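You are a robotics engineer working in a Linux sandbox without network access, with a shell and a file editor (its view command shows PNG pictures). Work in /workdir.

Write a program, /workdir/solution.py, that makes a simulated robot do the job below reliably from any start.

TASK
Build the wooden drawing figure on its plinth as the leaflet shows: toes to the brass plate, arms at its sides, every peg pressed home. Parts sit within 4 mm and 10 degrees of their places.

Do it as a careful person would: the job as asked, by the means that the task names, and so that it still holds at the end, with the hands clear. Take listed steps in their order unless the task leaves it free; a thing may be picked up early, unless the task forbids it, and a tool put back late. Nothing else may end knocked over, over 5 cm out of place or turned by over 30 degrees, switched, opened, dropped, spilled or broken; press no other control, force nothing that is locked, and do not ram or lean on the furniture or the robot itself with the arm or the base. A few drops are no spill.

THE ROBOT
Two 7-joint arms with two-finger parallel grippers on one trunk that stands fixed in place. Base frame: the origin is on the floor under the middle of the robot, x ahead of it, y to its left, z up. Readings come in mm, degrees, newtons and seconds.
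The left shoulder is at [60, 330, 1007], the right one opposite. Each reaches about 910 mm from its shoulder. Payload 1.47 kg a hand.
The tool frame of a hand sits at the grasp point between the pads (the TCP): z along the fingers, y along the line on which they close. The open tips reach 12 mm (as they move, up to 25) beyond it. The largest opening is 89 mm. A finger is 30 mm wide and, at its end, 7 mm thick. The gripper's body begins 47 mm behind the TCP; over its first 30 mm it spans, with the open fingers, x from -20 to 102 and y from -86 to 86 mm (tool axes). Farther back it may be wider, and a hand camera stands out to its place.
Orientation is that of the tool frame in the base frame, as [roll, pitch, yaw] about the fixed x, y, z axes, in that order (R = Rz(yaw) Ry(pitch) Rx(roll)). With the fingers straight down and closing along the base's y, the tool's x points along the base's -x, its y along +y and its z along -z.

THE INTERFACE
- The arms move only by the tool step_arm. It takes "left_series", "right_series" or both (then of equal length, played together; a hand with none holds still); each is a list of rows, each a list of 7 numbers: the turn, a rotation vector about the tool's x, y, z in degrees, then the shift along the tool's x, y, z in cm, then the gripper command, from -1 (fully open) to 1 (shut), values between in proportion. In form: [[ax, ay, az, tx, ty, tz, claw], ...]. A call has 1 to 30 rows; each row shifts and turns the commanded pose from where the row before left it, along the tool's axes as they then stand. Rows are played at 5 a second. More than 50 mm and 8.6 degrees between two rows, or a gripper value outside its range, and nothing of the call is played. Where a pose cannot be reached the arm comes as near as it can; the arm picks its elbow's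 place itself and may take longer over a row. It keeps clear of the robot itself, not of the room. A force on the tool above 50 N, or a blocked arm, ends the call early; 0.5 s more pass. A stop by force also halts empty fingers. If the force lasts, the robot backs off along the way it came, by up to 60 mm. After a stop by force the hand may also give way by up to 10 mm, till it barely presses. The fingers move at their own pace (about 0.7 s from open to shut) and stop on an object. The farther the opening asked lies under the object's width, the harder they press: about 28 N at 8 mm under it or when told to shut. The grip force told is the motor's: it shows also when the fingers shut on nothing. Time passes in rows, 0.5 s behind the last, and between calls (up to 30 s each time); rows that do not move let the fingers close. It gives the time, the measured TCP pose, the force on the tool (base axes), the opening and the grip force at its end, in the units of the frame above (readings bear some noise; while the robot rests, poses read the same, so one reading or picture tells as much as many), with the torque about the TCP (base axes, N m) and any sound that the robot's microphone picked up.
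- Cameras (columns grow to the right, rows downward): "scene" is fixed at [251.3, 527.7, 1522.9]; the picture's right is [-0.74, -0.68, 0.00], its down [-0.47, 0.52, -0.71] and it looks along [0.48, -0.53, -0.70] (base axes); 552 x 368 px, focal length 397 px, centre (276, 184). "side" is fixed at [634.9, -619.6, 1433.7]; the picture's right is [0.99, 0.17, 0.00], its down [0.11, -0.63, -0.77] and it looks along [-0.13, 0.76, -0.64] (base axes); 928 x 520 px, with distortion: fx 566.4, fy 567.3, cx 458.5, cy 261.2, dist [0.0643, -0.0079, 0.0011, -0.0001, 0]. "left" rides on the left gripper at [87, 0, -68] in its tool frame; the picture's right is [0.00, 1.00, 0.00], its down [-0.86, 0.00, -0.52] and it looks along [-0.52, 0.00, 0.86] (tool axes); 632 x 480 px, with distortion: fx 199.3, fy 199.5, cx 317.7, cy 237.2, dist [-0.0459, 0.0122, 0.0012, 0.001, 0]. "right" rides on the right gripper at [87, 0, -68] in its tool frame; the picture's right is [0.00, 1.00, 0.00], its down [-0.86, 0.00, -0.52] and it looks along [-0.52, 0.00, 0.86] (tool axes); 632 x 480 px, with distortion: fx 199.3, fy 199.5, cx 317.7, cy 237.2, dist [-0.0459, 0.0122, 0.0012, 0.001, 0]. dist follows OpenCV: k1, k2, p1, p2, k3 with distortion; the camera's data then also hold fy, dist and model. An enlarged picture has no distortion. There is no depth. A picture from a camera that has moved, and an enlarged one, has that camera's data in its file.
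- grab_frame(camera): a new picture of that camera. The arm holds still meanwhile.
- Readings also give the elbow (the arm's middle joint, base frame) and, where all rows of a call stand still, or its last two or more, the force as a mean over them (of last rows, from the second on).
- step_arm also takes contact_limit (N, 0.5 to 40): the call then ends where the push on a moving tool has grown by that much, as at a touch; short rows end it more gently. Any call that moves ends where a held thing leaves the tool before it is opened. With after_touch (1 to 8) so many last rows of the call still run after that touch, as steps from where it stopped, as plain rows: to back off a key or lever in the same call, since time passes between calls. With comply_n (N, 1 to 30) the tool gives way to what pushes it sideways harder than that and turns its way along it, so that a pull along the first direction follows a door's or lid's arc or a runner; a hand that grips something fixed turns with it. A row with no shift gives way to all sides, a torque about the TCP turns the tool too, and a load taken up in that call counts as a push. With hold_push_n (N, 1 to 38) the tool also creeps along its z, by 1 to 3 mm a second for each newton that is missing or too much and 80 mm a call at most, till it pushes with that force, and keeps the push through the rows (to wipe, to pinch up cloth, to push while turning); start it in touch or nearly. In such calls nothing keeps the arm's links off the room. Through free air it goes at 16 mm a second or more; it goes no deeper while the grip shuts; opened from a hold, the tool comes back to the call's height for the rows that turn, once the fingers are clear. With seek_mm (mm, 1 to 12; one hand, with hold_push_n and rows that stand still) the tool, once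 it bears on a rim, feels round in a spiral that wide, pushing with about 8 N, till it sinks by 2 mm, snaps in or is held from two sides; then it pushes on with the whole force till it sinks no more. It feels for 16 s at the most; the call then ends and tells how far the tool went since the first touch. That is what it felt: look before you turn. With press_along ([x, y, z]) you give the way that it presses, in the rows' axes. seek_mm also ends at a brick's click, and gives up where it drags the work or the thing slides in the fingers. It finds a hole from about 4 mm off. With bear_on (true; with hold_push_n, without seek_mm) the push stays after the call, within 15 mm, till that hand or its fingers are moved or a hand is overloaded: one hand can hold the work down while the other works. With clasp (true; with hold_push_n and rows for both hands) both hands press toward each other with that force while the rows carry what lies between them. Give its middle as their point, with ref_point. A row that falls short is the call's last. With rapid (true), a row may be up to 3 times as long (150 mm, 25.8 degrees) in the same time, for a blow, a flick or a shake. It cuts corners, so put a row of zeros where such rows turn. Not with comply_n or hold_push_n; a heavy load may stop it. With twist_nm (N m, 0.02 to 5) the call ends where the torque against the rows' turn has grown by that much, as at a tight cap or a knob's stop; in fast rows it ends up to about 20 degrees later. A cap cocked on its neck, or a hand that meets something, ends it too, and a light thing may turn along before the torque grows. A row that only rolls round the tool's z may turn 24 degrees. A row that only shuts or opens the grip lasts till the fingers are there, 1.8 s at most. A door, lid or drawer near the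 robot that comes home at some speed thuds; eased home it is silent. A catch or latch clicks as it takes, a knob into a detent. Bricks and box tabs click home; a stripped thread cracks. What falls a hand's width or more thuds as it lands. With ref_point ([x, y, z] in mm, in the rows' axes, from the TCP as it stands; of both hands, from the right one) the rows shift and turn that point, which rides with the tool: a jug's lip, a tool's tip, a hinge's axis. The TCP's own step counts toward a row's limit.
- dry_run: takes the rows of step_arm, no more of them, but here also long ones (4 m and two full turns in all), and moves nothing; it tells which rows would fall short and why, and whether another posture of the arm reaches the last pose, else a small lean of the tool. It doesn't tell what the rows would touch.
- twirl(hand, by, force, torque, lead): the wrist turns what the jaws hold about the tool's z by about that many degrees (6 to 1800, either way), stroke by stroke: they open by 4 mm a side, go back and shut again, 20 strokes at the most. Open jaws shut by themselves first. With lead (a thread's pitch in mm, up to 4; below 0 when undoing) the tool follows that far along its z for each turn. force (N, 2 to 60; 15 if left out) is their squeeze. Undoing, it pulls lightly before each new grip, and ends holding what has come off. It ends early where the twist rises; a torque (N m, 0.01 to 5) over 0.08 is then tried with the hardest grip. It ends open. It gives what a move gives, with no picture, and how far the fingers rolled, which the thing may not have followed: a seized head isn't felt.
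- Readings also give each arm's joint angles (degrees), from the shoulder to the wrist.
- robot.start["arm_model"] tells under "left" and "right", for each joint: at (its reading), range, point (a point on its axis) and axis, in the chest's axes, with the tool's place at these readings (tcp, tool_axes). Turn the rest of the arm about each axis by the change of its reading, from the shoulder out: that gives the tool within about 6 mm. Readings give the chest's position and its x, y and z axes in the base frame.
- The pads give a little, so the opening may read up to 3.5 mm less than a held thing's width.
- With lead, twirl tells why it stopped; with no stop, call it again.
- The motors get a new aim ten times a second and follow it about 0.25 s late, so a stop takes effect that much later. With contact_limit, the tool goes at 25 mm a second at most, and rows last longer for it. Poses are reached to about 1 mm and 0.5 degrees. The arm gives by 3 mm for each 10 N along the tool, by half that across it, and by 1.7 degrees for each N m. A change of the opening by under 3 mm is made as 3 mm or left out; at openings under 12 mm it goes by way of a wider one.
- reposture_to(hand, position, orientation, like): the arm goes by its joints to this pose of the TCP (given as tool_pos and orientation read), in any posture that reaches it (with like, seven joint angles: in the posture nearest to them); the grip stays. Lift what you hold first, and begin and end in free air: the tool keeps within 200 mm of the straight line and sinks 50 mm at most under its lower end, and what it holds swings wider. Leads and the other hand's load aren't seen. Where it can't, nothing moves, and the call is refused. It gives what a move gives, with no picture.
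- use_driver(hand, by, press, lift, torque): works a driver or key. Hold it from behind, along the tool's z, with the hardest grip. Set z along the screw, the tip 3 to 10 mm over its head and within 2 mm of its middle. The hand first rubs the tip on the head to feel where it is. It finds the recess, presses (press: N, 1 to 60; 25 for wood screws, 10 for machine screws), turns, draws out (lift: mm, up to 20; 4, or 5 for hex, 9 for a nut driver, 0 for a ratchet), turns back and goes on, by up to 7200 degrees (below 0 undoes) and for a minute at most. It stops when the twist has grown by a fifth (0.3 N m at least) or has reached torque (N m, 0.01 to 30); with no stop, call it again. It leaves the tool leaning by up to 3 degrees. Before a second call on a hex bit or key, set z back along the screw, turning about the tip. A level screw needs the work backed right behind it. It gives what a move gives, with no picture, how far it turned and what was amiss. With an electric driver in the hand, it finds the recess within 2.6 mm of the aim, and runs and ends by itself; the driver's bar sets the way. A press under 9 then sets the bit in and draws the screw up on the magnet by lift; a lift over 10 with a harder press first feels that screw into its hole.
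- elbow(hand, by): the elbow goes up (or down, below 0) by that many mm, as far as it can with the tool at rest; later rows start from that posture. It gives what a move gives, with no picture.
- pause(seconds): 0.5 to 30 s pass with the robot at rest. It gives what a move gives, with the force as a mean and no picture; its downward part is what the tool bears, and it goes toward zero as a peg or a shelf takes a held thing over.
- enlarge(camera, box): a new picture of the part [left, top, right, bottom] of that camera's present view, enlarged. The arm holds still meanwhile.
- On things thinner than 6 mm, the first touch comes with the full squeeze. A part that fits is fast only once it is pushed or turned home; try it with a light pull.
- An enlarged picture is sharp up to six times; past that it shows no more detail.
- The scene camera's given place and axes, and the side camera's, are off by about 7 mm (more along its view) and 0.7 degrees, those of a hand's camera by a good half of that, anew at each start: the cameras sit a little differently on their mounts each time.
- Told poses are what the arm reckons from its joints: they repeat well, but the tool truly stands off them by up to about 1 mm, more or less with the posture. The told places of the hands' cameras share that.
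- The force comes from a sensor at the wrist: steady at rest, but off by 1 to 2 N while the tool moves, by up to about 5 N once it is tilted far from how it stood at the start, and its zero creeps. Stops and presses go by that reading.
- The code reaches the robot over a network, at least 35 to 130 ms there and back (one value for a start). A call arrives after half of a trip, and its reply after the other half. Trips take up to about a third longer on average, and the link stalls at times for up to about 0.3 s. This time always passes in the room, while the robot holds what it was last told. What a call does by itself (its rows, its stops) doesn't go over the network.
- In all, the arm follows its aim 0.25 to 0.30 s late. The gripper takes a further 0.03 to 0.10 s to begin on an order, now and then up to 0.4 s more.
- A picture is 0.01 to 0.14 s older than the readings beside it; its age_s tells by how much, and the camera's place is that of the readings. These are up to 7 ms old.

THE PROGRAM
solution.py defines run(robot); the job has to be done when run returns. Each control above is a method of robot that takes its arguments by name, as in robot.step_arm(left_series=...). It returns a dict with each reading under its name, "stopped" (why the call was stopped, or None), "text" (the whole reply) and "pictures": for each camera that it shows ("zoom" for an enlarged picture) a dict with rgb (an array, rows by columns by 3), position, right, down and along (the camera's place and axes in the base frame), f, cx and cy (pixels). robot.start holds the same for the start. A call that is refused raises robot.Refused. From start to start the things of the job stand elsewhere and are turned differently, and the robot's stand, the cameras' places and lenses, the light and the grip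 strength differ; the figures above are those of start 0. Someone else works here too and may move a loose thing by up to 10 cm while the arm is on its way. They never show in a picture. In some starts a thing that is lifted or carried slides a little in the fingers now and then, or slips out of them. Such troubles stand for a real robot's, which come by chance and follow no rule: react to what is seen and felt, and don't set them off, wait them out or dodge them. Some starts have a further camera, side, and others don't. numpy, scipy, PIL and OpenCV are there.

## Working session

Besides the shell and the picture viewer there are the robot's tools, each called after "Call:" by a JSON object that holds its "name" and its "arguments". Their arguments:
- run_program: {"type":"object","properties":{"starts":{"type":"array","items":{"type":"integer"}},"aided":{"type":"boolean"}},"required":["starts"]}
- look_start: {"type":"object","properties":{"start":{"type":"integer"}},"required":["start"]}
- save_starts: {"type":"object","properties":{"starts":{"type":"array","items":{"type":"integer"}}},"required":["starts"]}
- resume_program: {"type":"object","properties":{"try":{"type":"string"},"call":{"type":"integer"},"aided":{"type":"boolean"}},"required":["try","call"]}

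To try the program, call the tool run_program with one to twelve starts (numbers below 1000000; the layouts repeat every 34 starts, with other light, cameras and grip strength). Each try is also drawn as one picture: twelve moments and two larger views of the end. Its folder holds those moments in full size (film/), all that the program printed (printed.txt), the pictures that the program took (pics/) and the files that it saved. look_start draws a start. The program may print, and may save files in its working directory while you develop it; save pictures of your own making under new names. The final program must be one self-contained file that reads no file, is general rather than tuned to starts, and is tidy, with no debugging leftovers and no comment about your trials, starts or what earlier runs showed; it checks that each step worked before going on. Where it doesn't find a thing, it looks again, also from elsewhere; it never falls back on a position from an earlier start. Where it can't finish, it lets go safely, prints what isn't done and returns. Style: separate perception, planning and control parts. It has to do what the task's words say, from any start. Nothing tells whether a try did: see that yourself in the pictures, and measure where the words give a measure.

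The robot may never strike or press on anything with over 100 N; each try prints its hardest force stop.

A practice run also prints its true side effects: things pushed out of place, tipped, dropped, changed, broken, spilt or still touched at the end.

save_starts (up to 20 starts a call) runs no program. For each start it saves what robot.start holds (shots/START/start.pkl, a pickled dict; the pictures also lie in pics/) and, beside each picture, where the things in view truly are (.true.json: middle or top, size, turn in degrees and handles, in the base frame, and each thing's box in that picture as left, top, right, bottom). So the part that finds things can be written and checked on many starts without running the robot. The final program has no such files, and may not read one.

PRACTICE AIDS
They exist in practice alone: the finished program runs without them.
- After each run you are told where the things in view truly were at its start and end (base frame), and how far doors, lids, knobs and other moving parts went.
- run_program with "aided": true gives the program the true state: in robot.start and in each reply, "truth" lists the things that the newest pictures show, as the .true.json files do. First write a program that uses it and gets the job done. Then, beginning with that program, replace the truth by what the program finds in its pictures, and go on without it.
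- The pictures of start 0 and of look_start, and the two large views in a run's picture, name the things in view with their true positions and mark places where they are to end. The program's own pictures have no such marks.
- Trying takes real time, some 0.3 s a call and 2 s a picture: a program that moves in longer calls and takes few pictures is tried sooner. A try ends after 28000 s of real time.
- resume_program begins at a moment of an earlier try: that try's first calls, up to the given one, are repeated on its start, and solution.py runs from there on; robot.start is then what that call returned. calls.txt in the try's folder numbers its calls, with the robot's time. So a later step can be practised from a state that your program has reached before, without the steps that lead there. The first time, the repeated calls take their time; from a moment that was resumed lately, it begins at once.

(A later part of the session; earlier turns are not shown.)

```bash
cd /workdir; cat src/00_head.py src/10_shapes.py src/20_kit.py src/30_robot.py
```

```text
"""Builds the wooden drawing figure on its plinth.

The file has four parts:
  models      shapes of the kit, of the grippers and of the arms
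  perception  finds and measures things by matching their outlines in the hand cameras' pictures
  planning    chooses grips, arm postures, viewpoints and free paths
  control     moves the arms, presses the pegs home and runs the job step by step

Lengths are in mm, angles in degrees, forces in N. A pose is a 4 x 4 matrix in the base frame.
"""
import functools
import itertools
from dataclasses import dataclass, field

import cv2
import numpy as np
from scipy.spatial import ConvexHull
from scipy.spatial.transform import Rotation

X, Y, Z = np.eye(3)
SIDES = ("left", "right")
TABLE = 740.0
DOWN = np.diag([1.0, -1, -1])  # the tool with its fingers down and its camera away from the robot


def unit(v):
    return v / (np.linalg.norm(v, axis=-1, keepdims=True) + 1e-12)


def pose(rotation=None, position=None):
    result = np.eye(4)
    if rotation is not None:
        result[:3, :3] = rotation
    if position is not None:
        result[:3, 3] = position
    return result


def from_rotvec(vector):
    return cv2.Rodrigues(np.asarray(vector, float))[0]


def to_rotvec(rotation):
    return Rotation.from_matrix(rotation).as_rotvec()


def turn(axis, degrees):
    return from_rotvec(unit(np.asarray(axis, float)) * np.radians(degrees))


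def turn_onto(a, b):
    """The smallest rotation that takes direction a to direction b."""
    axis = np.cross(a, b)
    if np.linalg.norm(axis) < 1e-9:
        axis = np.cross(a, X if abs(a[0]) < 0.9 else Y)
    return turn(axis, angle_between(a, b))


def angle_between(a, b):
    return np.degrees(np.arccos(np.clip(np.sum(unit(a) * unit(b), axis=-1), -1, 1)))


def bearing(degrees, elevation=0.0):
    a, e = np.radians(degrees), np.radians(elevation)
    return np.array([np.cos(a) * np.cos(e), np.sin(a) * np.cos(e), np.sin(e)])


def heading(frame):
    return np.degrees(np.arctan2(frame[1, 0], frame[0, 0]))


def lean(frame):
    return angle_between(frame[:3, 2], Z)


def place(frame, points):
    return np.asarray(points, float) @ frame[:3, :3].T + frame[:3, 3]


def inverse(frame):
    return pose(frame[:3, :3].T, -frame[:3, :3].T @ frame[:3, 3])


def shifted(frame, shift):
    return pose(frame[:3, :3], frame[:3, 3] + shift)


def apart(a, b):
    """Distance and angle between two poses."""
    return np.linalg.norm(a[:3, 3] - b[:3, 3]), np.degrees(np.linalg.norm(to_rotvec(a[:3, :3].T @ b[:3, :3])))


def other(side):
    return SIDES[1 - SIDES.index(side)]


# ======================================================================================================================
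# MODELS
# ======================================================================================================================

PEG = 8.0  # the length of the pegs


class Hull:
    """A convex solid, for lines of sight and for collisions."""

    def __init__(self, corners):
        corners = np.asarray(corners, float)
        hull = ConvexHull(corners)
        self.corners = corners[hull.vertices]
        self.triangles = corners[hull.simplices]
        self.planes = hull.equations[np.unique(np.round(hull.equations, 4), axis=0, return_index=True)[1]]
        self.middle = (corners.min(0) + corners.max(0)) / 2
        self.radius = np.linalg.norm(corners - self.middle, axis=1).max()

    @classmethod
    def box(cls, xs, ys, zs):
        return cls(list(itertools.product(xs, ys, zs)))

    def span(self, origins, directions, margin=0.0):
        """Where rays enter and leave the solid; they miss it where the entry lies beyond the exit."""
        room = margin - (origins @ self.planes[:, :3].T + self.planes[:, 3])
        rate = directions @ self.planes[:, :3].T
        rate = np.where(np.abs(rate) < 1e-9, 1e-9, rate)
        reach = room / rate
        return np.where(rate < 0, reach, -np.inf).max(-1), np.where(rate > 0, reach, np.inf).min(-1)

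    def depth(self, points):
        """How far points lie inside the solid; negative outside."""
        return -(points @ self.planes[:, :3].T + self.planes[:, 3]).max(-1)

    def skin(self, spacing):
        """Points that cover the surface."""
        points = [self.corners]
        for a, b, c in self.triangles:
            count = int(max(np.linalg.norm(b - a), np.linalg.norm(c - a), np.linalg.norm(c - b)) / spacing * 2) + 1
            u, v = np.nonzero(np.add.outer(np.arange(count + 1), np.arange(count + 1)) <= count)
            points.append(a + np.outer(u / count, b - a) + np.outer(v / count, c - a))
        points = np.concatenate(points)
        return points[np.sort(np.unique(np.round(points / spacing), axis=0, return_index=True)[1])]


def oval(a=1.0, b=1.0, count=32):
    angles = np.arange(count) * 2 * np.pi / count
    return np.stack([a * np.cos(angles), b * np.sin(angles)], 1)


def rectangle(half_x, half_y):
    return np.array([[half_x, -half_y], [half_x, half_y], [-half_x, half_y], [-half_x, -half_y]], float)


class Piece:
    """A convex piece of a thing, given by its outlines at several levels (z, outline)."""

    def __init__(self, levels, at=(0, 0), ends=(True, True)):
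        self.rings = np.array([np.c_[ring + at, np.full(len(ring), z)] for z, ring in levels])
        self.ends = ends  # whether its bottom and its top show as edges
        self.hull = Hull(self.rings[:, ::2 if self.rings.shape[1] > 16 else 1].reshape(-1, 3))

    def edges(self):
        """Each edge as its two ends and the normals of the two faces that meet there."""
        here, after = self.rings, np.roll(self.rings, -1, axis=1)
        faces = unit(np.cross(after[:-1] - here[:-1] + after[1:] - here[1:], here[1:] - here[:-1]))
        flat = np.zeros_like(faces[:1]) + Z
        bands = np.concatenate([-flat, faces, flat])
        level = np.stack([here, after, bands[:-1], bands[1:]], 2)[0 if self.ends[0] else 1:None if self.ends[1] else -1]
        upright = np.stack([here[:-1], here[1:], np.roll(faces, 1, axis=1), faces], 2)
        return np.concatenate([level.reshape(-1, 4, 3), upright.reshape(-1, 4, 3)])


def turned(levels, at=(0, 0), ends=(True, True)):
    """A round piece from levels (z, radius), or an oval one from levels (z, half width, half depth)."""
    return Piece([(z, oval(radii[0], radii[-1])) for z, *radii in levels], at, ends)


def block(half_x, half_y, bottom, top, at=(0, 0)):
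    return Piece([(z, rectangle(half_x, half_y)) for z in (bottom, top)], at)


def rounded(ring, bottom, top, radius):
    """A slab with rounded edges."""
    middle = ring.mean(0)
    half = np.abs(ring - middle).max(0)
    rise, inset = radius * np.array([0, 0.42, 1.3]), radius * np.array([1, 0.27, 0])
    levels = zip(np.r_[bottom + rise, top - rise[::-1]], np.r_[inset, inset[::-1]])
    return Piece([(z, middle + (ring - middle) * (1 - less / half)) for z, less in levels])


class Shape:
    """A kind of thing: convex pieces, and outlines marked on its upward faces (holes, the brass plate)."""

    def __init__(self, name, pieces, marks=(), spacing=1.2, symmetry=1):
        self.name = name
        self.pieces = pieces
        self.hulls = [piece.hull for piece in pieces]
        self.symmetry = symmetry  # the number of like positions about its z; 0 for a round thing
        self.corners = np.concatenate([hull.corners for hull in self.hulls])
        self.middle = (self.corners.min(0) + self.corners.max(0)) / 2
        self.radius = np.linalg.norm(self.corners - self.middle, axis=1).max()
        self.height = self.corners[:, 2].max()
        self.girth = 1.1 * np.ptp(self.corners, axis=0).min()
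        self.pegs = [hull.middle * [1, 1, 0] for hull in self.hulls if hull.corners[:, 2].min() == -PEG]
        edges, owners = [piece.edges() for piece in pieces], list(range(len(pieces)))
        for outline, at, z in marks:
            ring = np.c_[outline + at, np.full(len(outline), z)]
            up = np.zeros_like(ring) + Z
            edges.append(np.stack([ring, np.roll(ring, -1, axis=0), up, up], 1))
            owners.append(np.argmax([hull.depth(ring).mean() for hull in self.hulls]))
        self._sample(np.concatenate(edges), np.repeat(owners, list(map(len, edges))), spacing)

    def _sample(self, edges, owners, spacing):
        lengths = np.linalg.norm(edges[:, 1] - edges[:, 0], axis=1)
        counts = np.ceil(lengths / spacing).astype(int)
        index = np.repeat(np.arange(len(edges)), counts)
        share = np.concatenate([(np.arange(count) + 0.5) / count for count in counts])[:, None]
        start, end, self.face_a, self.face_b = edges[index].transpose(1, 0, 2)
        self.owners = owners[index]
        self.points = start + share * (end - start)
        self.tangents = unit(end - start)
        self.lengths = (lengths / counts)[index]
        self.marked = (self.face_a == self.face_b).all(1) & (self.face_a[:, 2] == 1)
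        self.creased = (angle_between(self.face_a, self.face_b) > 40) | self.marked

    def skin(self):
        return np.concatenate([hull.skin(2.5) for hull in self.hulls])



# The parts have their origin where the peg leaves the wood, and z upward as they stand in the figure.
def peg(at=(0, 0)):
    return turned([(-PEG, 1.8), (1.15 - PEG, 3.0), (0, 3.0)], at, (True, False))


def hole(z, at=(0, 0), chamfer=0.9):
    return oval(3.15, 3.15, 16), at, z - chamfer


def sphere(radius, middle, bottom=None, top=None):
    limits = [np.arcsin((z - middle) / radius) if z is not None else end for z, end in ((bottom, -1.45), (top, 1.45))]
    return [(middle + radius * np.sin(a), radius * np.cos(a)) for a in np.linspace(*limits, 9)]


def limb(name, levels, ball_radius, ball_middle, height):
    return Shape(name, [turned(levels, ends=(True, False)),
                        turned(sphere(ball_radius, ball_middle, levels[-1][0], height), ends=(False, True)), peg()],
                 [hole(height)], symmetry=0)


def flattened(levels, ratio):
    return turned([(z, radius, radius * ratio) for z, radius in levels])


TOE = np.array([(4.6, -30.4), (6.6, -27.7), (9.0, -16.8), (7.4, -4.5)])
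FOOT = Shape("foot", [
    turned([(0, 7.2), (2, 8.6), (9, 8.15), (11.1, 6.2)], ends=(True, False)),
    turned(sphere(8.05, 16.9, 11.1, 22), ends=(False, True)),
    rounded(np.concatenate([TOE, TOE[::-1] * [-1, 1]]), 0.4, 8.65, 0.8), peg()], [hole(22)])
SHIN = limb("shin", [(0, 5.3), (1.3, 6.3), (36.9, 9.8), (47, 9.1), (50.5, 6.9)], 9.55, 56.9, 64)
THIGH = limb("thigh", [(0, 7.05), (2.3, 9.3), (39.2, 13.1), (48, 12.3), (50.6, 8.9)], 11.55, 58, 66)
PELVIS = Shape("pelvis", [flattened([(0, 23), (2.9, 27.8), (14, 27.3), (30.3, 21.6), (34, 18.4)], 0.635),
                          peg((16, 0)), peg((-16, 0))], [hole(34)], symmetry=2)
WAIST = Shape("waist ball", [turned(sphere(14.05, 10, 0, 20)), peg()], [hole(20)], symmetry=0)
CHEST = Shape("chest", [flattened([(0, 15.2), (3, 18.6), (42, 27.6), (51, 27.3), (54, 25.1)], 0.607)],
              [hole(54), hole(54, (18, 0)), hole(54, (-18, 0))], symmetry=2)
NECK = Shape("neck", [turned([(0, 6.05), (2, 7.5), (12, 7.0), (15, 6.4)]), peg()], [hole(15)], symmetry=0)
HEAD = Shape("head", [turned([(0, 6), (5, 10), (10, 12), (15, 13.2), (22, 14), (28, 13), (33, 9.5), (36, 5), (37.3, 0.5)]),
                      peg()], symmetry=0)
SHOULDER = (20, 0)  # where an arm's ball and limb lie, beside its peg
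ARM = Shape("arm", [
    turned(sphere(9.8, 1.2), SHOULDER),
    rounded(rectangle(11.9, 6.7) + (5.3, 0), 0, 8.3, 2.2),
    turned([(-59.7, 6.1), (-23.4, 8.2), (-6, 6.7)], SHOULDER, (False, False)),
    turned([(-108, 4.7), (-76.6, 7.0), (-59.7, 6.6)], SHOULDER, (False, False)),
    turned([(-135, 2.2, 4.2), (-121.6, 3.9, 7.7), (-108, 2.0, 4.8)], SHOULDER, (True, False)), peg()])

# The plinth, the boards and the leaflet have their origin on the table. The brass plate lies toward -y.
PLINTH_TOP, BOARD_TOP, RACK_TOP, RACK = 18.0, 17.0, 163.0, (0, 66.2)
LEG_PLACES = [(FOOT, 40, -48.5), (FOOT, -40, -48.5), (SHIN, -40, 0), (SHIN, 40, 55), (THIGH, -40, 55), (THIGH, 40, 0)]
TRUNK_PLACES = [(WAIST, -55, -58), (NECK, 0, -58), (HEAD, 55, -58), (PELVIS, -40, 0), (CHEST, 45, 0)]
PLINTH = Shape("plinth", [rounded(rectangle(60.2, 50.2), 1, PLINTH_TOP, 1), block(61.2, 51.1, 0, 3)],
               [hole(PLINTH_TOP, (16, 0), 0.6), hole(PLINTH_TOP, (-16, 0), 0.6),
                (rectangle(22.4, 5.7), (0, -42.7), PLINTH_TOP + 0.3)], spacing=2.5)
LEG_BOARD = Shape("leg board", [block(85.1, 85.1, 0, BOARD_TOP - 0.3)], [hole(BOARD_TOP, at, 0.3) for _, *at in LEG_PLACES],
                  spacing=4)
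TRUNK_BOARD = Shape("trunk board", [
    block(85.1, 85.1, 0, BOARD_TOP - 0.3), block(6.8, 7.8, BOARD_TOP, RACK_TOP - 13, RACK),
    block(26.2, 8.5, RACK_TOP - 13, RACK_TOP, RACK), block(31, 6.7, 76, 84.5, RACK)],
    [hole(BOARD_TOP, at, 0.3) for shape, *at in TRUNK_PLACES if shape is not PELVIS], spacing=4)
LEAFLET = Shape("leaflet", [Piece([(0, rectangle(210.5, 96)), (265, rectangle(210.5, 2) + (0, 55))])], spacing=8)
BASES = (PLINTH, LEG_BOARD, TRUNK_BOARD)


def seat(x, y, z, degrees=0):
    return pose(turn(Z, degrees), (x, y, z))


# Where the parts come, on the two boards.
PACKING = ([(shape, LEG_BOARD, seat(x, y, BOARD_TOP)) for shape, x, y in LEG_PLACES]
           + [(shape, TRUNK_BOARD, seat(x, y, BOARD_TOP)) for shape, x, y in TRUNK_PLACES]
           + [(ARM, TRUNK_BOARD, seat(x, RACK[1], RACK_TOP, degrees)) for x, degrees in ((18, 0), (-18, 180))])


@dataclass(eq=False)
class Step:
    """One place of the figure."""
    name: str
    shape: Shape
    seat: np.ndarray  # the part's pose on the plinth
    bearers: tuple  # the places that it is pressed into


# In the order of the leaflet.
STEPS = [
    Step("left foot", FOOT, seat(16, 0, 18), ("plinth",)),
    Step("right foot", FOOT, seat(-16, 0, 18), ("plinth",)),
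    Step("left shin", SHIN, seat(16, 0, 40), ("left foot",)),
    Step("right shin", SHIN, seat(-16, 0, 40), ("right foot",)),
    Step("left thigh", THIGH, seat(16, 0, 104), ("left shin",)),
    Step("right thigh", THIGH, seat(-16, 0, 104), ("right shin",)),
    Step("pelvis", PELVIS, seat(0, 0, 170), ("left thigh", "right thigh")),
    Step("waist ball", WAIST, seat(0, 0, 204), ("pelvis",)),
    Step("chest", CHEST, seat(0, 0, 224), ("waist ball",)),
    Step("neck", NECK, seat(0, 0, 278), ("chest",)),
    Step("left arm", ARM, seat(18, 0, 278), ("chest",)),
    Step("right arm", ARM, seat(-18, 0, 278, 180), ("chest",)),
    Step("head", HEAD, seat(0, 0, 293), ("neck",))]

FULL_OPENING = 88.8
EYE = np.array([87.0, 0.0, -68.0])  # a hand camera's place in the tool frame
EYE_AXES = np.array([[0, 1, 0], [-0.8556, 0, -0.5176], [-0.5176, 0, 0.8556]])  # its right, down and along


def fingertip(opening):
    """How far the fingers reach beyond the TCP; they swing on parallel links."""
    return np.sqrt(55 ** 2 - (opening / 2 - 8.5) ** 2) - 29.7


def finger_plates(opening):
    """The two pads and the plates behind them, as a shape to match in a picture."""
    tip, pieces = fingertip(opening), []
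    for half_x, half_y, y, start, end in ((14.65, 1, 1.1, -38, -1.45), (16, 2.45, 4.55, -20, -0.2)):
        levels = [(tip + z, rectangle(half_x - less, half_y)) for z, less in ((start, 0), (end - 2.2, 0), (end, 1.8))]
        pieces += [Piece(levels, (0, sign * (opening / 2 + y)), (False, True)) for sign in (1, -1)]
    return Shape("fingers", pieces)


class Gripper:
    """The shape of a hand at one opening, in the tool frame."""

    def __init__(self, opening):
        pad, tip = opening / 2, fingertip(opening)
        corner = [np.interp(opening, (0, 20, 40, 60, FULL_OPENING), values)
                  for values in ((53, 61, 69, 77, 86), (-39, -42, -48, -55, -67))]
        plate = [(x, y, z) for x, z in ((15.5, tip - 38), (15.5, tip - 2), (13.5, tip)) for y in (pad, pad + 7)]
        backing = list(itertools.product([8], (pad + 7, pad + 13.5), (tip - 45, tip - 9)))
        inner = [(15, y + dy, z + dz) for y, z in ((pad + 11.5, tip - 45), (20, -75)) for dy, dz in oval(8, 8, 8)]
        outer = [(7, *point) for point in ((pad + 13.5, tip - 33), corner, (corner[0], corner[1] - 14), (35, -90))]
        self.fingers = [Hull(np.concatenate([np.array(points) * [1, sign, 1], np.array(points) * [-1, sign, 1]]))
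                        for points in (plate, backing, inner, outer) for sign in (1, -1)]
        self.hulls = self.fingers + self.palm()
        self.middle, self.radius = np.array([15.0, 0, -85]), 135
        self.points = np.concatenate([hull.skin(4 if n < 4 else 7) for n, hull in enumerate(self.fingers)]
                                     + [self.palm_points()])
        self.coarse = self.points[np.unique(np.round(self.points / 22), axis=0, return_index=True)[1]]

    @staticmethod
    @functools.cache
    def palm():
        body = [(x, y, z) for xs, z in (((-20, 30), -47), ((-37, 37), -150)) for x in xs for y in (-52, 52)]
        strut = [(x + d, y, z + d) for x, z in ((36, -120), (92, -90)) for d in (-7, 7) for y in (-8, 8)]
        return [Hull(body), Hull.box((-56, -30), (-25, 25), (-121, -80)), Hull(strut + [(30, 0, -128)]),
                Hull([(92 + dx, y, -82 + dz) for dx, dz in oval(21, 21, 8) for y in (-16, 16)]),
                Hull([(*point, z) for point in oval(42, 42, 10) for z in (-150, -200)])]

    @classmethod
    @functools.cache
    def palm_points(cls):
        return np.concatenate([hull.skin(10) for hull in cls.palm()])

    @classmethod
    def at(cls, opening):
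        return cls._made(int(round(min(max(opening, 0), FULL_OPENING - 1))))

    @classmethod
    @functools.cache
    def _made(cls, opening):
        return cls(opening)


def about(axis, angles):
    """Rotations about the y (1) or z (2) axis by an array of angles in radians."""
    i, j = (axis + 1) % 3, (axis + 2) % 3
    result = np.zeros(np.shape(angles) + (3, 3))
    result[..., axis, axis] = 1
    result[..., i, i] = result[..., j, j] = np.cos(angles)
    result[..., j, i] = np.sin(angles)
    result[..., i, j] = -result[..., j, i]
    return result


class Linkage:
    """The kinematics of one arm."""

    UPPER, FORE, HAND = np.array([[52.5, 0, 293], [-77.5, 0, 342.5], [-76, 0, 246.8]])
    FLIP = np.diag([-1.0, -1, 1])
    LIMITS = np.array([(-175, 175), (-116, 118), (-175, 175), (-3, 181), (-175, 175), (-95, 178), (-175, 175)], float)
    SOFTNESS = np.array([0.7, 0.9, 1.25, 1.15, 1.0, 1.4, 1.4]) * 1e-6  # of the joints, in radians for each N mm
    RADII = np.array([75, 80, 70, 65, 75, 65, 55, 55, 68, 52, 48, 58, 52, 30, 42, 42, 24])  # of the balls that wrap it
    HAND_BALLS = np.array([(0, 0, -175), (0, 0, -115), (0, 0, -60), EYE + (3, 0, -14), (0, 48, -45), (0, -48, -45),
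                           (0, 0, 0)])

    def __init__(self, side):
        self.shoulder = np.array([60.0, 330 if side == "left" else -330, 1007])
        self.signs = np.array([-1, 1, -1, 1, -1, 1, -1] if side == "left" else [1] * 7)

    def links(self, joints):
        """The rotations after joints 3, 4, 6 and 7, and the places of elbow, wrist and TCP."""
        a = np.moveaxis(np.radians(joints) * self.signs, -1, 0)
        upper = about(2, a[0]) @ about(1, a[1]) @ about(2, a[2])
        fore = upper @ about(1, a[3])
        hand = fore @ about(2, a[4]) @ about(1, a[5])
        elbow = self.shoulder + upper @ self.UPPER
        wrist = elbow + fore @ self.FORE
        return upper, fore, hand, hand @ about(2, a[6]) @ self.FLIP, elbow, wrist, wrist + hand @ self.HAND

    def tool(self, joints):
        links = self.links(joints)
        return pose(links[3], links[6])

    def balls(self, joints):
        """The middles of the balls that wrap the arm, for an array of postures."""
        upper, fore, hand, tool, elbow, wrist, tcp = self.links(joints)
        base = np.zeros_like(elbow) + self.shoulder
        arm = [base - 140 * Z, base, base + upper @ [0, 0, 110], base + upper @ [15, 0, 200], elbow,
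               elbow + fore @ [-70, 0, 80], elbow + fore @ [-77.5, 0, 170], elbow + fore @ [-77.5, 0, 255], wrist,
               wrist + hand @ [-76, 0, 5]]
        return np.concatenate([np.stack(arm, -2), tcp[..., None, :] + self.HAND_BALLS @ np.swapaxes(tool, -1, -2)], -2)

    def postures(self, target, margin=12.0, step=3.0):
        """Joint angles that reach a tool pose: one for each step of the last joint and each branch."""
        last = np.radians(np.arange(self.LIMITS[6, 0] + margin, self.LIMITS[6, 1] - margin, step))
        hand = target[:3, :3] @ self.FLIP @ about(2, -last)
        line = target[:3, 3] - hand @ self.HAND - self.shoulder
        upper, fore, span = np.linalg.norm(self.UPPER), np.linalg.norm(self.FORE), np.linalg.norm(line, axis=1)
        cosine = (span ** 2 - upper ** 2 - fore ** 2) / (2 * upper * fore)
        bend = np.arccos(np.clip(cosine, -1, 1)) + np.arctan2(*self.UPPER[::2]) - np.arctan2(*self.FORE[::2])
        line, local = unit(line), unit(about(1, -bend) @ self.UPPER + self.FORE)
        along = np.sum(line * hand[:, :, 1], axis=1)
        across = hand[:, :, 1] - along[:, None] * line
        share = -local[:, 2] * along / (np.linalg.norm(across, axis=1) * np.abs(local[:, 0]) + 1e-9)
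        keep = np.tile(np.nonzero((np.abs(cosine) < 1) & (np.abs(share) < 1))[0], 2)
        last, hand, bend, line, local, across, share = (v[keep] for v in (last, hand, bend, line, local, across, share))
        sign = np.repeat([1, -1], len(keep) // 2)
        out = share[:, None] * unit(across) + (sign * np.sqrt(1 - share ** 2))[:, None] * np.cross(line, unit(across))
        z = local[:, 2:] * line + np.abs(local[:, :1]) * out
        x = local[:, :1] * line - np.sign(local[:, :1]) * local[:, 2:] * out
        forearm = np.stack([x, np.cross(z, x), z], -1)
        arm, wrist = forearm @ about(1, -bend), np.swapaxes(forearm, 1, 2) @ hand
        roll, pitch = np.arctan2(-wrist[:, 0, 1], wrist[:, 1, 1]), np.arctan2(-wrist[:, 2, 0], wrist[:, 2, 2])
        joints = np.concatenate([np.stack([
            np.arctan2(flip * arm[:, 1, 2], flip * arm[:, 0, 2]), flip * np.arccos(np.clip(arm[:, 2, 2], -1, 1)),
            np.arctan2(flip * arm[:, 2, 1], -flip * arm[:, 2, 0]), bend, roll, pitch, last], 1) for flip in (1, -1)])
        joints = np.degrees(joints) * self.signs
        return joints[self.slack(joints) > margin]

    def slack(self, joints):
        """How far the joint that is nearest to one of its ends is from it."""
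        return np.minimum(joints - self.LIMITS[:, 0], self.LIMITS[:, 1] - joints).min(-1)

    def jacobian(self, joints):
        *_, tool, _, _, tcp = self.links(joints + np.vstack([np.zeros(7), np.eye(7) * 0.01]))
        return np.c_[tcp[1:] - tcp[0], to_rotvec(tool[1:] @ tool[0].T)].T / np.radians(0.01)

    def follow(self, joints, target):
        """The posture that results when the tool is led straight to a pose nearby; None where it can't follow."""
        scale = np.array([1, 1, 1, 200, 200, 200])
        for _ in range(40):
            now = self.tool(joints)
            error = np.r_[target[:3, 3] - now[:3, 3], to_rotvec(target[:3, :3] @ now[:3, :3].T)] * scale
            size = np.linalg.norm(error)
            if size < 0.2:
                return joints
            jacobian = self.jacobian(joints) * scale[:, None]
            step = jacobian.T @ np.linalg.solve(jacobian @ jacobian.T + 100 * np.eye(6), error * min(1, 30 / size))
            joints = joints + np.degrees(step)
            if self.slack(joints) < 6:
                break
        return None

    def give(self, joints, force, at):
        """The shift and the rotation vector by which the tool gives way to a force that acts at a point."""
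        tool, jacobian = self.tool(joints), self.jacobian(joints)
        moment = np.cross(at - tool[:3, 3], force)
        motion = jacobian @ (self.SOFTNESS * (jacobian.T @ np.r_[force, moment]))
        lengthwise = tool[:3, 2] * (tool[:3, 2] @ force)
        return motion[:3] + 0.32 * lengthwise + 0.18 * (force - lengthwise), motion[3:] + 2.6e-5 * moment


LINKAGES = {side: Linkage(side) for side in SIDES}
```

```bash
cd /workdir; cat src/40_view.py src/42_fit.py
```

```text
# ======================================================================================================================
# PERCEPTION
# ======================================================================================================================

@dataclass(eq=False)
class Thing:
    shape: Shape
    pose: np.ndarray
    base: object = None  # the thing that it is seated in
    seat: np.ndarray = None  # its pose there

    @property
    def middle(self):
        return place(self.pose, self.shape.middle)


@dataclass(eq=False)
class Mount:
    """How a camera really sits on its hand, as a correction to the place that is told."""
    correction: np.ndarray = field(default_factory=lambda: np.eye(4))


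class View:
    """An enlarged, undistorted picture from a hand camera, with the grippers as they stood when it was taken."""

    def __init__(self, picture, mount, grippers):
        self.told = pose(np.stack([picture[axis] for axis in ("right", "down", "along")], 1), picture["position"])
        self.mount, self.grippers = mount, grippers
        self.correction = np.eye(4)  # for the error of the arm in this posture
        self.f, self.centre = float(picture["f"]), np.array([picture["cx"], picture["cy"]], float) - 0.5
        self.size = np.array(picture["rgb"].shape[1::-1])
        self.colours = tones(picture["rgb"])
        self.tensor = edge_tensor(self.colours)
        self.grain = float(np.sqrt(np.median(self.tensor[::4, ::4, 0] + self.tensor[::4, ::4, 2])))

    @property
    def frame(self):
        return self.told @ self.mount.correction @ self.correction

    @property
    def eye(self):
        return self.frame[:3, 3]

    def project(self, points):
        local = place(inverse(self.frame), points)
        return self.centre + self.f * local[..., :2] / np.maximum(local[..., 2:], 1)

    def shows(self, points, border=4):
        pixels = self.project(points)
        return ((pixels > border) & (pixels < self.size - 1 - border)).all(-1)

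    def scale(self, point):
        """Pixels for each mm at a point."""
        return self.f / max(place(inverse(self.frame), point)[2], 1)


def tones(rgb):
    """Lightness and two kinds of hue, on a logarithmic scale, so that differences don't depend on the light."""
    red, green, blue = cv2.split(np.log(rgb.astype(np.float32) + 20))
    return cv2.merge([(red + green + blue) / 3, red - blue, 2 * green - red - blue])


def edge_tensor(colours, blur=0.9):
    """The products xx, xy and yy of the picture's slopes, summed over its channels."""
    smooth = cv2.GaussianBlur(colours, (0, 0), blur)
    dx, dy = (cv2.Sobel(smooth, cv2.CV_32F, *order, scale=1 / 8) for order in ((1, 0), (0, 1)))
    return cv2.merge([cv2.transform(a * b, np.float32([[1, 1, 0.3]])) for a, b in ((dx, dx), (dx, dy), (dy, dy))])


def edge_strength(tensor, nx, ny):
    """How clearly the picture shows an edge with a given normal."""
    xx, xy, yy = tensor[..., 0], tensor[..., 1], tensor[..., 2]
    across = np.maximum(xx * nx ** 2 + 2 * xy * nx * ny + yy * ny ** 2, 0)
    return np.maximum(np.sqrt(across) - np.sqrt(np.maximum(xx + yy - across, 0)), 0)


def sample(image, pixels):
    return cv2.remap(image, pixels.astype(np.float32), None, cv2.INTER_LINEAR, borderMode=cv2.BORDER_REPLICATE)


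def hidden(points, eye, things, margin):
    """Which points have one of the things between them and the eye."""
    result = np.zeros(len(points), bool)
    for thing in things:
        back = inverse(thing.pose)
        origins, local_eye = place(back, points), place(back, eye)
        rays = unit(local_eye - origins)
        if not passes_near(origins, rays, thing.shape, margin).any():
            continue
        for hull in thing.shape.hulls:
            near = np.nonzero(passes_near(origins, rays, hull, margin) & ~result)[0]
            if len(near):
                entry, leave = hull.span(origins[near], rays[near], margin)
                distance = np.linalg.norm(local_eye - origins[near], axis=1)
                result[near] = (entry < leave) & (leave > 1 + 3 * max(margin, 0)) & (leave < distance)
    return result


def passes_near(origins, rays, solid, margin):
    offsets = solid.middle - origins
    along = np.maximum(np.sum(offsets * rays, axis=1), 0)
    return np.sum(offsets ** 2, axis=1) - along ** 2 < (solid.radius + max(margin, 0)) ** 2


def outline(shape, eye, count):
    """Samples of the edges of a shape that show from an eye in its own frame: points and directions along them."""
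    rays = unit(eye - shape.points)
    a, b = np.sum(shape.face_a * rays, axis=1), np.sum(shape.face_b * rays, axis=1)
    rim = a * b < 0
    chosen = np.nonzero(rim | shape.creased & (np.minimum(a, b) > 0.2))[0]
    weights = shape.lengths[chosen] * np.linalg.norm(np.cross(shape.tangents[chosen], rays[chosen]), axis=1)
    total = np.cumsum(weights * np.where(rim[chosen] | shape.marked[chosen], 1, 0.6))
    count = int(min(count, total[-1] / 0.8))
    chosen = chosen[np.searchsorted(total, (np.arange(count) + 0.5) * total[-1] / count)]
    for n, hull in enumerate(shape.hulls):
        entry, leave = hull.span(shape.points[chosen], rays[chosen], 0.15)
        chosen = chosen[(shape.owners[chosen] == n) | (entry >= leave) | (leave < 0.6)]
    round_rim = unit(np.cross(shape.face_a[chosen] + shape.face_b[chosen], rays[chosen]))
    return shape.points[chosen], np.where(shape.creased[chosen, None], shape.tangents[chosen], round_rim), total[-1] / count


class Trace:
    """The edges of one thing that one view should show."""

    def __init__(self, thing, view, others, count=150):
        self.thing, self.view = thing, view
        points, tangents, self.spacing = outline(thing.shape, place(inverse(thing.pose), view.eye), count)
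        world = place(thing.pose, points)
        keep = view.shows(world)
        covers = [cover for cover in others if cover is not thing]
        keep[keep] = ~hidden(world[keep], view.eye, covers, 0.3)
        if thing.shape.name != "fingers":
            keep[keep] = ~hidden(world[keep], view.eye, view.grippers, 1.0)
        self.points, self.tangents = points[keep], tangents[keep]

    def __len__(self):
        return len(self.points)

    def search(self, reach):
        """For each sample: its normal in the picture, and the offset and clearness of the best edge within reach (px)."""
        view, frame = self.view, self.thing.pose
        pixels = view.project(place(frame, self.points))
        along = unit(view.project(place(frame, self.points + 0.1 * self.tangents)) - pixels)
        normals = along[:, ::-1] * [1, -1]
        step = max(0.5, reach / 24)
        offsets = np.arange(-int(reach / step) - 1, int(reach / step) + 2) * step
        line = pixels[:, None] + offsets[:, None] * normals[:, None]
        tensor = sum(sample(view.tensor, line + side * along[:, None]) for side in (-1.2, 0, 1.2)) / 3
        strength = edge_strength(tensor, normals[:, :1], normals[:, 1:])
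        before, middle, after = strength[:, :-2], strength[:, 1:-1], strength[:, 2:]
        clearness = np.where((middle >= before) & (middle > after), middle ** 2 / (middle ** 2 + (2 * view.grain) ** 2), 0)
        best = np.argmax(clearness * middle ** 0.3 * np.exp(-(offsets[1:-1] / reach) ** 2), axis=1)
        before, middle, after, clearness = (v[np.arange(len(best)), best] for v in (before, middle, after, clearness))
        fraction = np.clip(0.5 * (before - after) / np.minimum(before - 2 * middle + after, -1e-9), -0.5, 0.5)
        return normals, offsets[best + 1] + step * fraction, clearness

    def equations(self, reach):
        """How the offsets change with the thing's and with the camera's pose; the offsets; their weights."""
        view, scale = self.view, self.view.scale(self.thing.middle)
        reach = max(reach * scale, 1.5)
        normals, offsets, clearness = self.search(reach)
        world = place(self.thing.pose, self.points)
        local = place(inverse(view.frame), world)
        slope = np.c_[normals, -np.sum(normals * local[:, :2], axis=1) / local[:, 2]] * view.f / local[:, 2:]
        pull = slope @ view.frame[:3, :3].T
        weights = (clearness / (1 + (3 * offsets / reach) ** 2) * min(1, self.spacing / 3) / (0.4 ** 2 + (0.25 * scale) ** 2))
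        return (np.c_[pull, np.cross(world - self.thing.middle, pull)], -np.c_[slope, np.cross(local, slope)],
                offsets, weights)

    def matches(self, tolerance):
        """For each sample, from 0 to 1, how well the picture bears it out."""
        tolerance = np.hypot(tolerance * self.view.scale(self.thing.middle), 0.7)
        _, offsets, clearness = self.search(1.6 * tolerance)
        return clearness * np.exp(-0.5 * (offsets / tolerance) ** 4)


def traces(things, views, others, count=150):
    found = [Trace(thing, view, others, count) for thing in things for view in views
             if view.shows(thing.middle, -thing.shape.radius * view.scale(thing.middle))]
    return [trace for trace in found if len(trace) > 5]


def agreement(thing, views, others, tolerance=0.5):
    """The share of a thing's edges that the pictures bear out; things that hardly show get little."""
    found = [trace.matches(tolerance) for trace in traces([thing], views, others)]
    return float(sum(matches.sum() for matches in found) / (sum(map(len, found)) + 8))


@dataclass
class Tie:
    """What is known of a thing's pose beforehand: a pose on a parent (or in the room), and its play along own axes."""
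    thing: Thing
    expected: np.ndarray
    play: tuple  # three lengths and three angles
    parent: Thing = None
    axes: np.ndarray = field(default_factory=lambda: np.eye(3))  # those of the play, in the expected frame

    def equations(self):
        expected = self.expected if self.parent is None else self.parent.pose @ self.expected
        at = self.thing.pose[:3, 3]
        error = np.r_[expected[:3, 3] - at, to_rotvec(expected[:3, :3] @ self.thing.pose[:3, :3].T)]
        weigh = np.kron(np.eye(2), (expected[:3, :3] @ self.axes).T) / np.r_[self.play[:3], np.radians(self.play[3:])][:, None]
        blocks = [(self.thing, 1)] + ([] if self.parent is None else [(self.parent, -1)])
        return [(thing, sign * weigh @ carried(at - thing.middle)) for thing, sign in blocks], weigh @ error


def carried(lever):
    """How a shift and a turn of a body move a frame at the end of a lever."""
    result = np.eye(6)
    result[:3, 3:] = np.cross(lever, np.eye(3))
    return result


class Adjustment:
    """Moves things, and within their play the cameras, till the models' edges lie on the pictures' edges."""

    ARM_PLAY = np.r_[[0.7] * 3, np.radians([0.1] * 3)]
    MOUNT_PLAY = np.r_[[3.0] * 3, np.radians([0.35] * 3)]

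    def __init__(self, things, views, others=(), ties=(), loose_views=(), mounts=(), fixed=()):
        self.things, self.views, self.others, self.ties = list(things), list(views), list(others), list(ties)
        self.fixed = list(fixed)  # pairs of a thing that is surely in its place and the view that shows it
        self.cameras = [(view, self.ARM_PLAY) for view in loose_views] + [(mount, self.MOUNT_PLAY) for mount in mounts]
        unknowns = self.things + [camera for camera, _ in self.cameras]
        self.columns = {unknown: slice(6 * n, 6 * n + 6) for n, unknown in enumerate(unknowns)}
        self.size = 6 * len(unknowns)

    def run(self, reaches=(3, 2, 1.5, 1, 0.8, 0.8), count=150):
        for n, reach in enumerate(reaches):
            if n % 3 == 0:
                found = traces(self.things, self.views, self.things + self.others, count)
                found += [Trace(thing, view, [], 300) for thing, view in self.fixed]
            self._step(found, reach)
        return self

    def _step(self, found, reach):
        self.matrix, self.vector = np.zeros((self.size, self.size)), np.zeros(self.size)
        for trace in found:
            by_thing, by_camera, offsets, weights = trace.equations(reach)
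            root = np.sqrt(weights)[:, None]
            self._add([(trace.thing, by_thing * root), (trace.view, by_camera * root),
                       (trace.view.mount, by_camera * root)], offsets * root[:, 0])
        for tie in self.ties:
            self._add(*tie.equations())
        for camera, play in self.cameras:
            self._add([(camera, np.diag(1 / play))], -np.r_[camera.correction[:3, 3], to_rotvec(camera.correction[:3, :3])] / play)
        for thing in self.things:
            self._add([(thing, np.diag([1, 1, 1] + [thing.shape.radius] * 3) / 4)], np.zeros(6))
        change = np.linalg.solve(self.matrix, self.vector)
        for thing in self.things:
            shift, spin = np.split(change[self.columns[thing]], 2)
            rotation = from_rotvec(spin) @ thing.pose[:3, :3]
            thing.pose = pose(rotation, thing.middle + shift - rotation @ thing.shape.middle)
        for camera, _ in self.cameras:
            shift, spin = np.split(change[self.columns[camera]], 2)
            camera.correction = camera.correction @ pose(from_rotvec(spin), shift)

    def _add(self, blocks, errors):
        blocks = [(self.columns[unknown], block) for unknown, block in blocks if unknown in self.columns]
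        for rows, a in blocks:
            self.vector[rows] += a.T @ errors
            for columns, b in blocks:
                self.matrix[rows, columns] += a.T @ b
```

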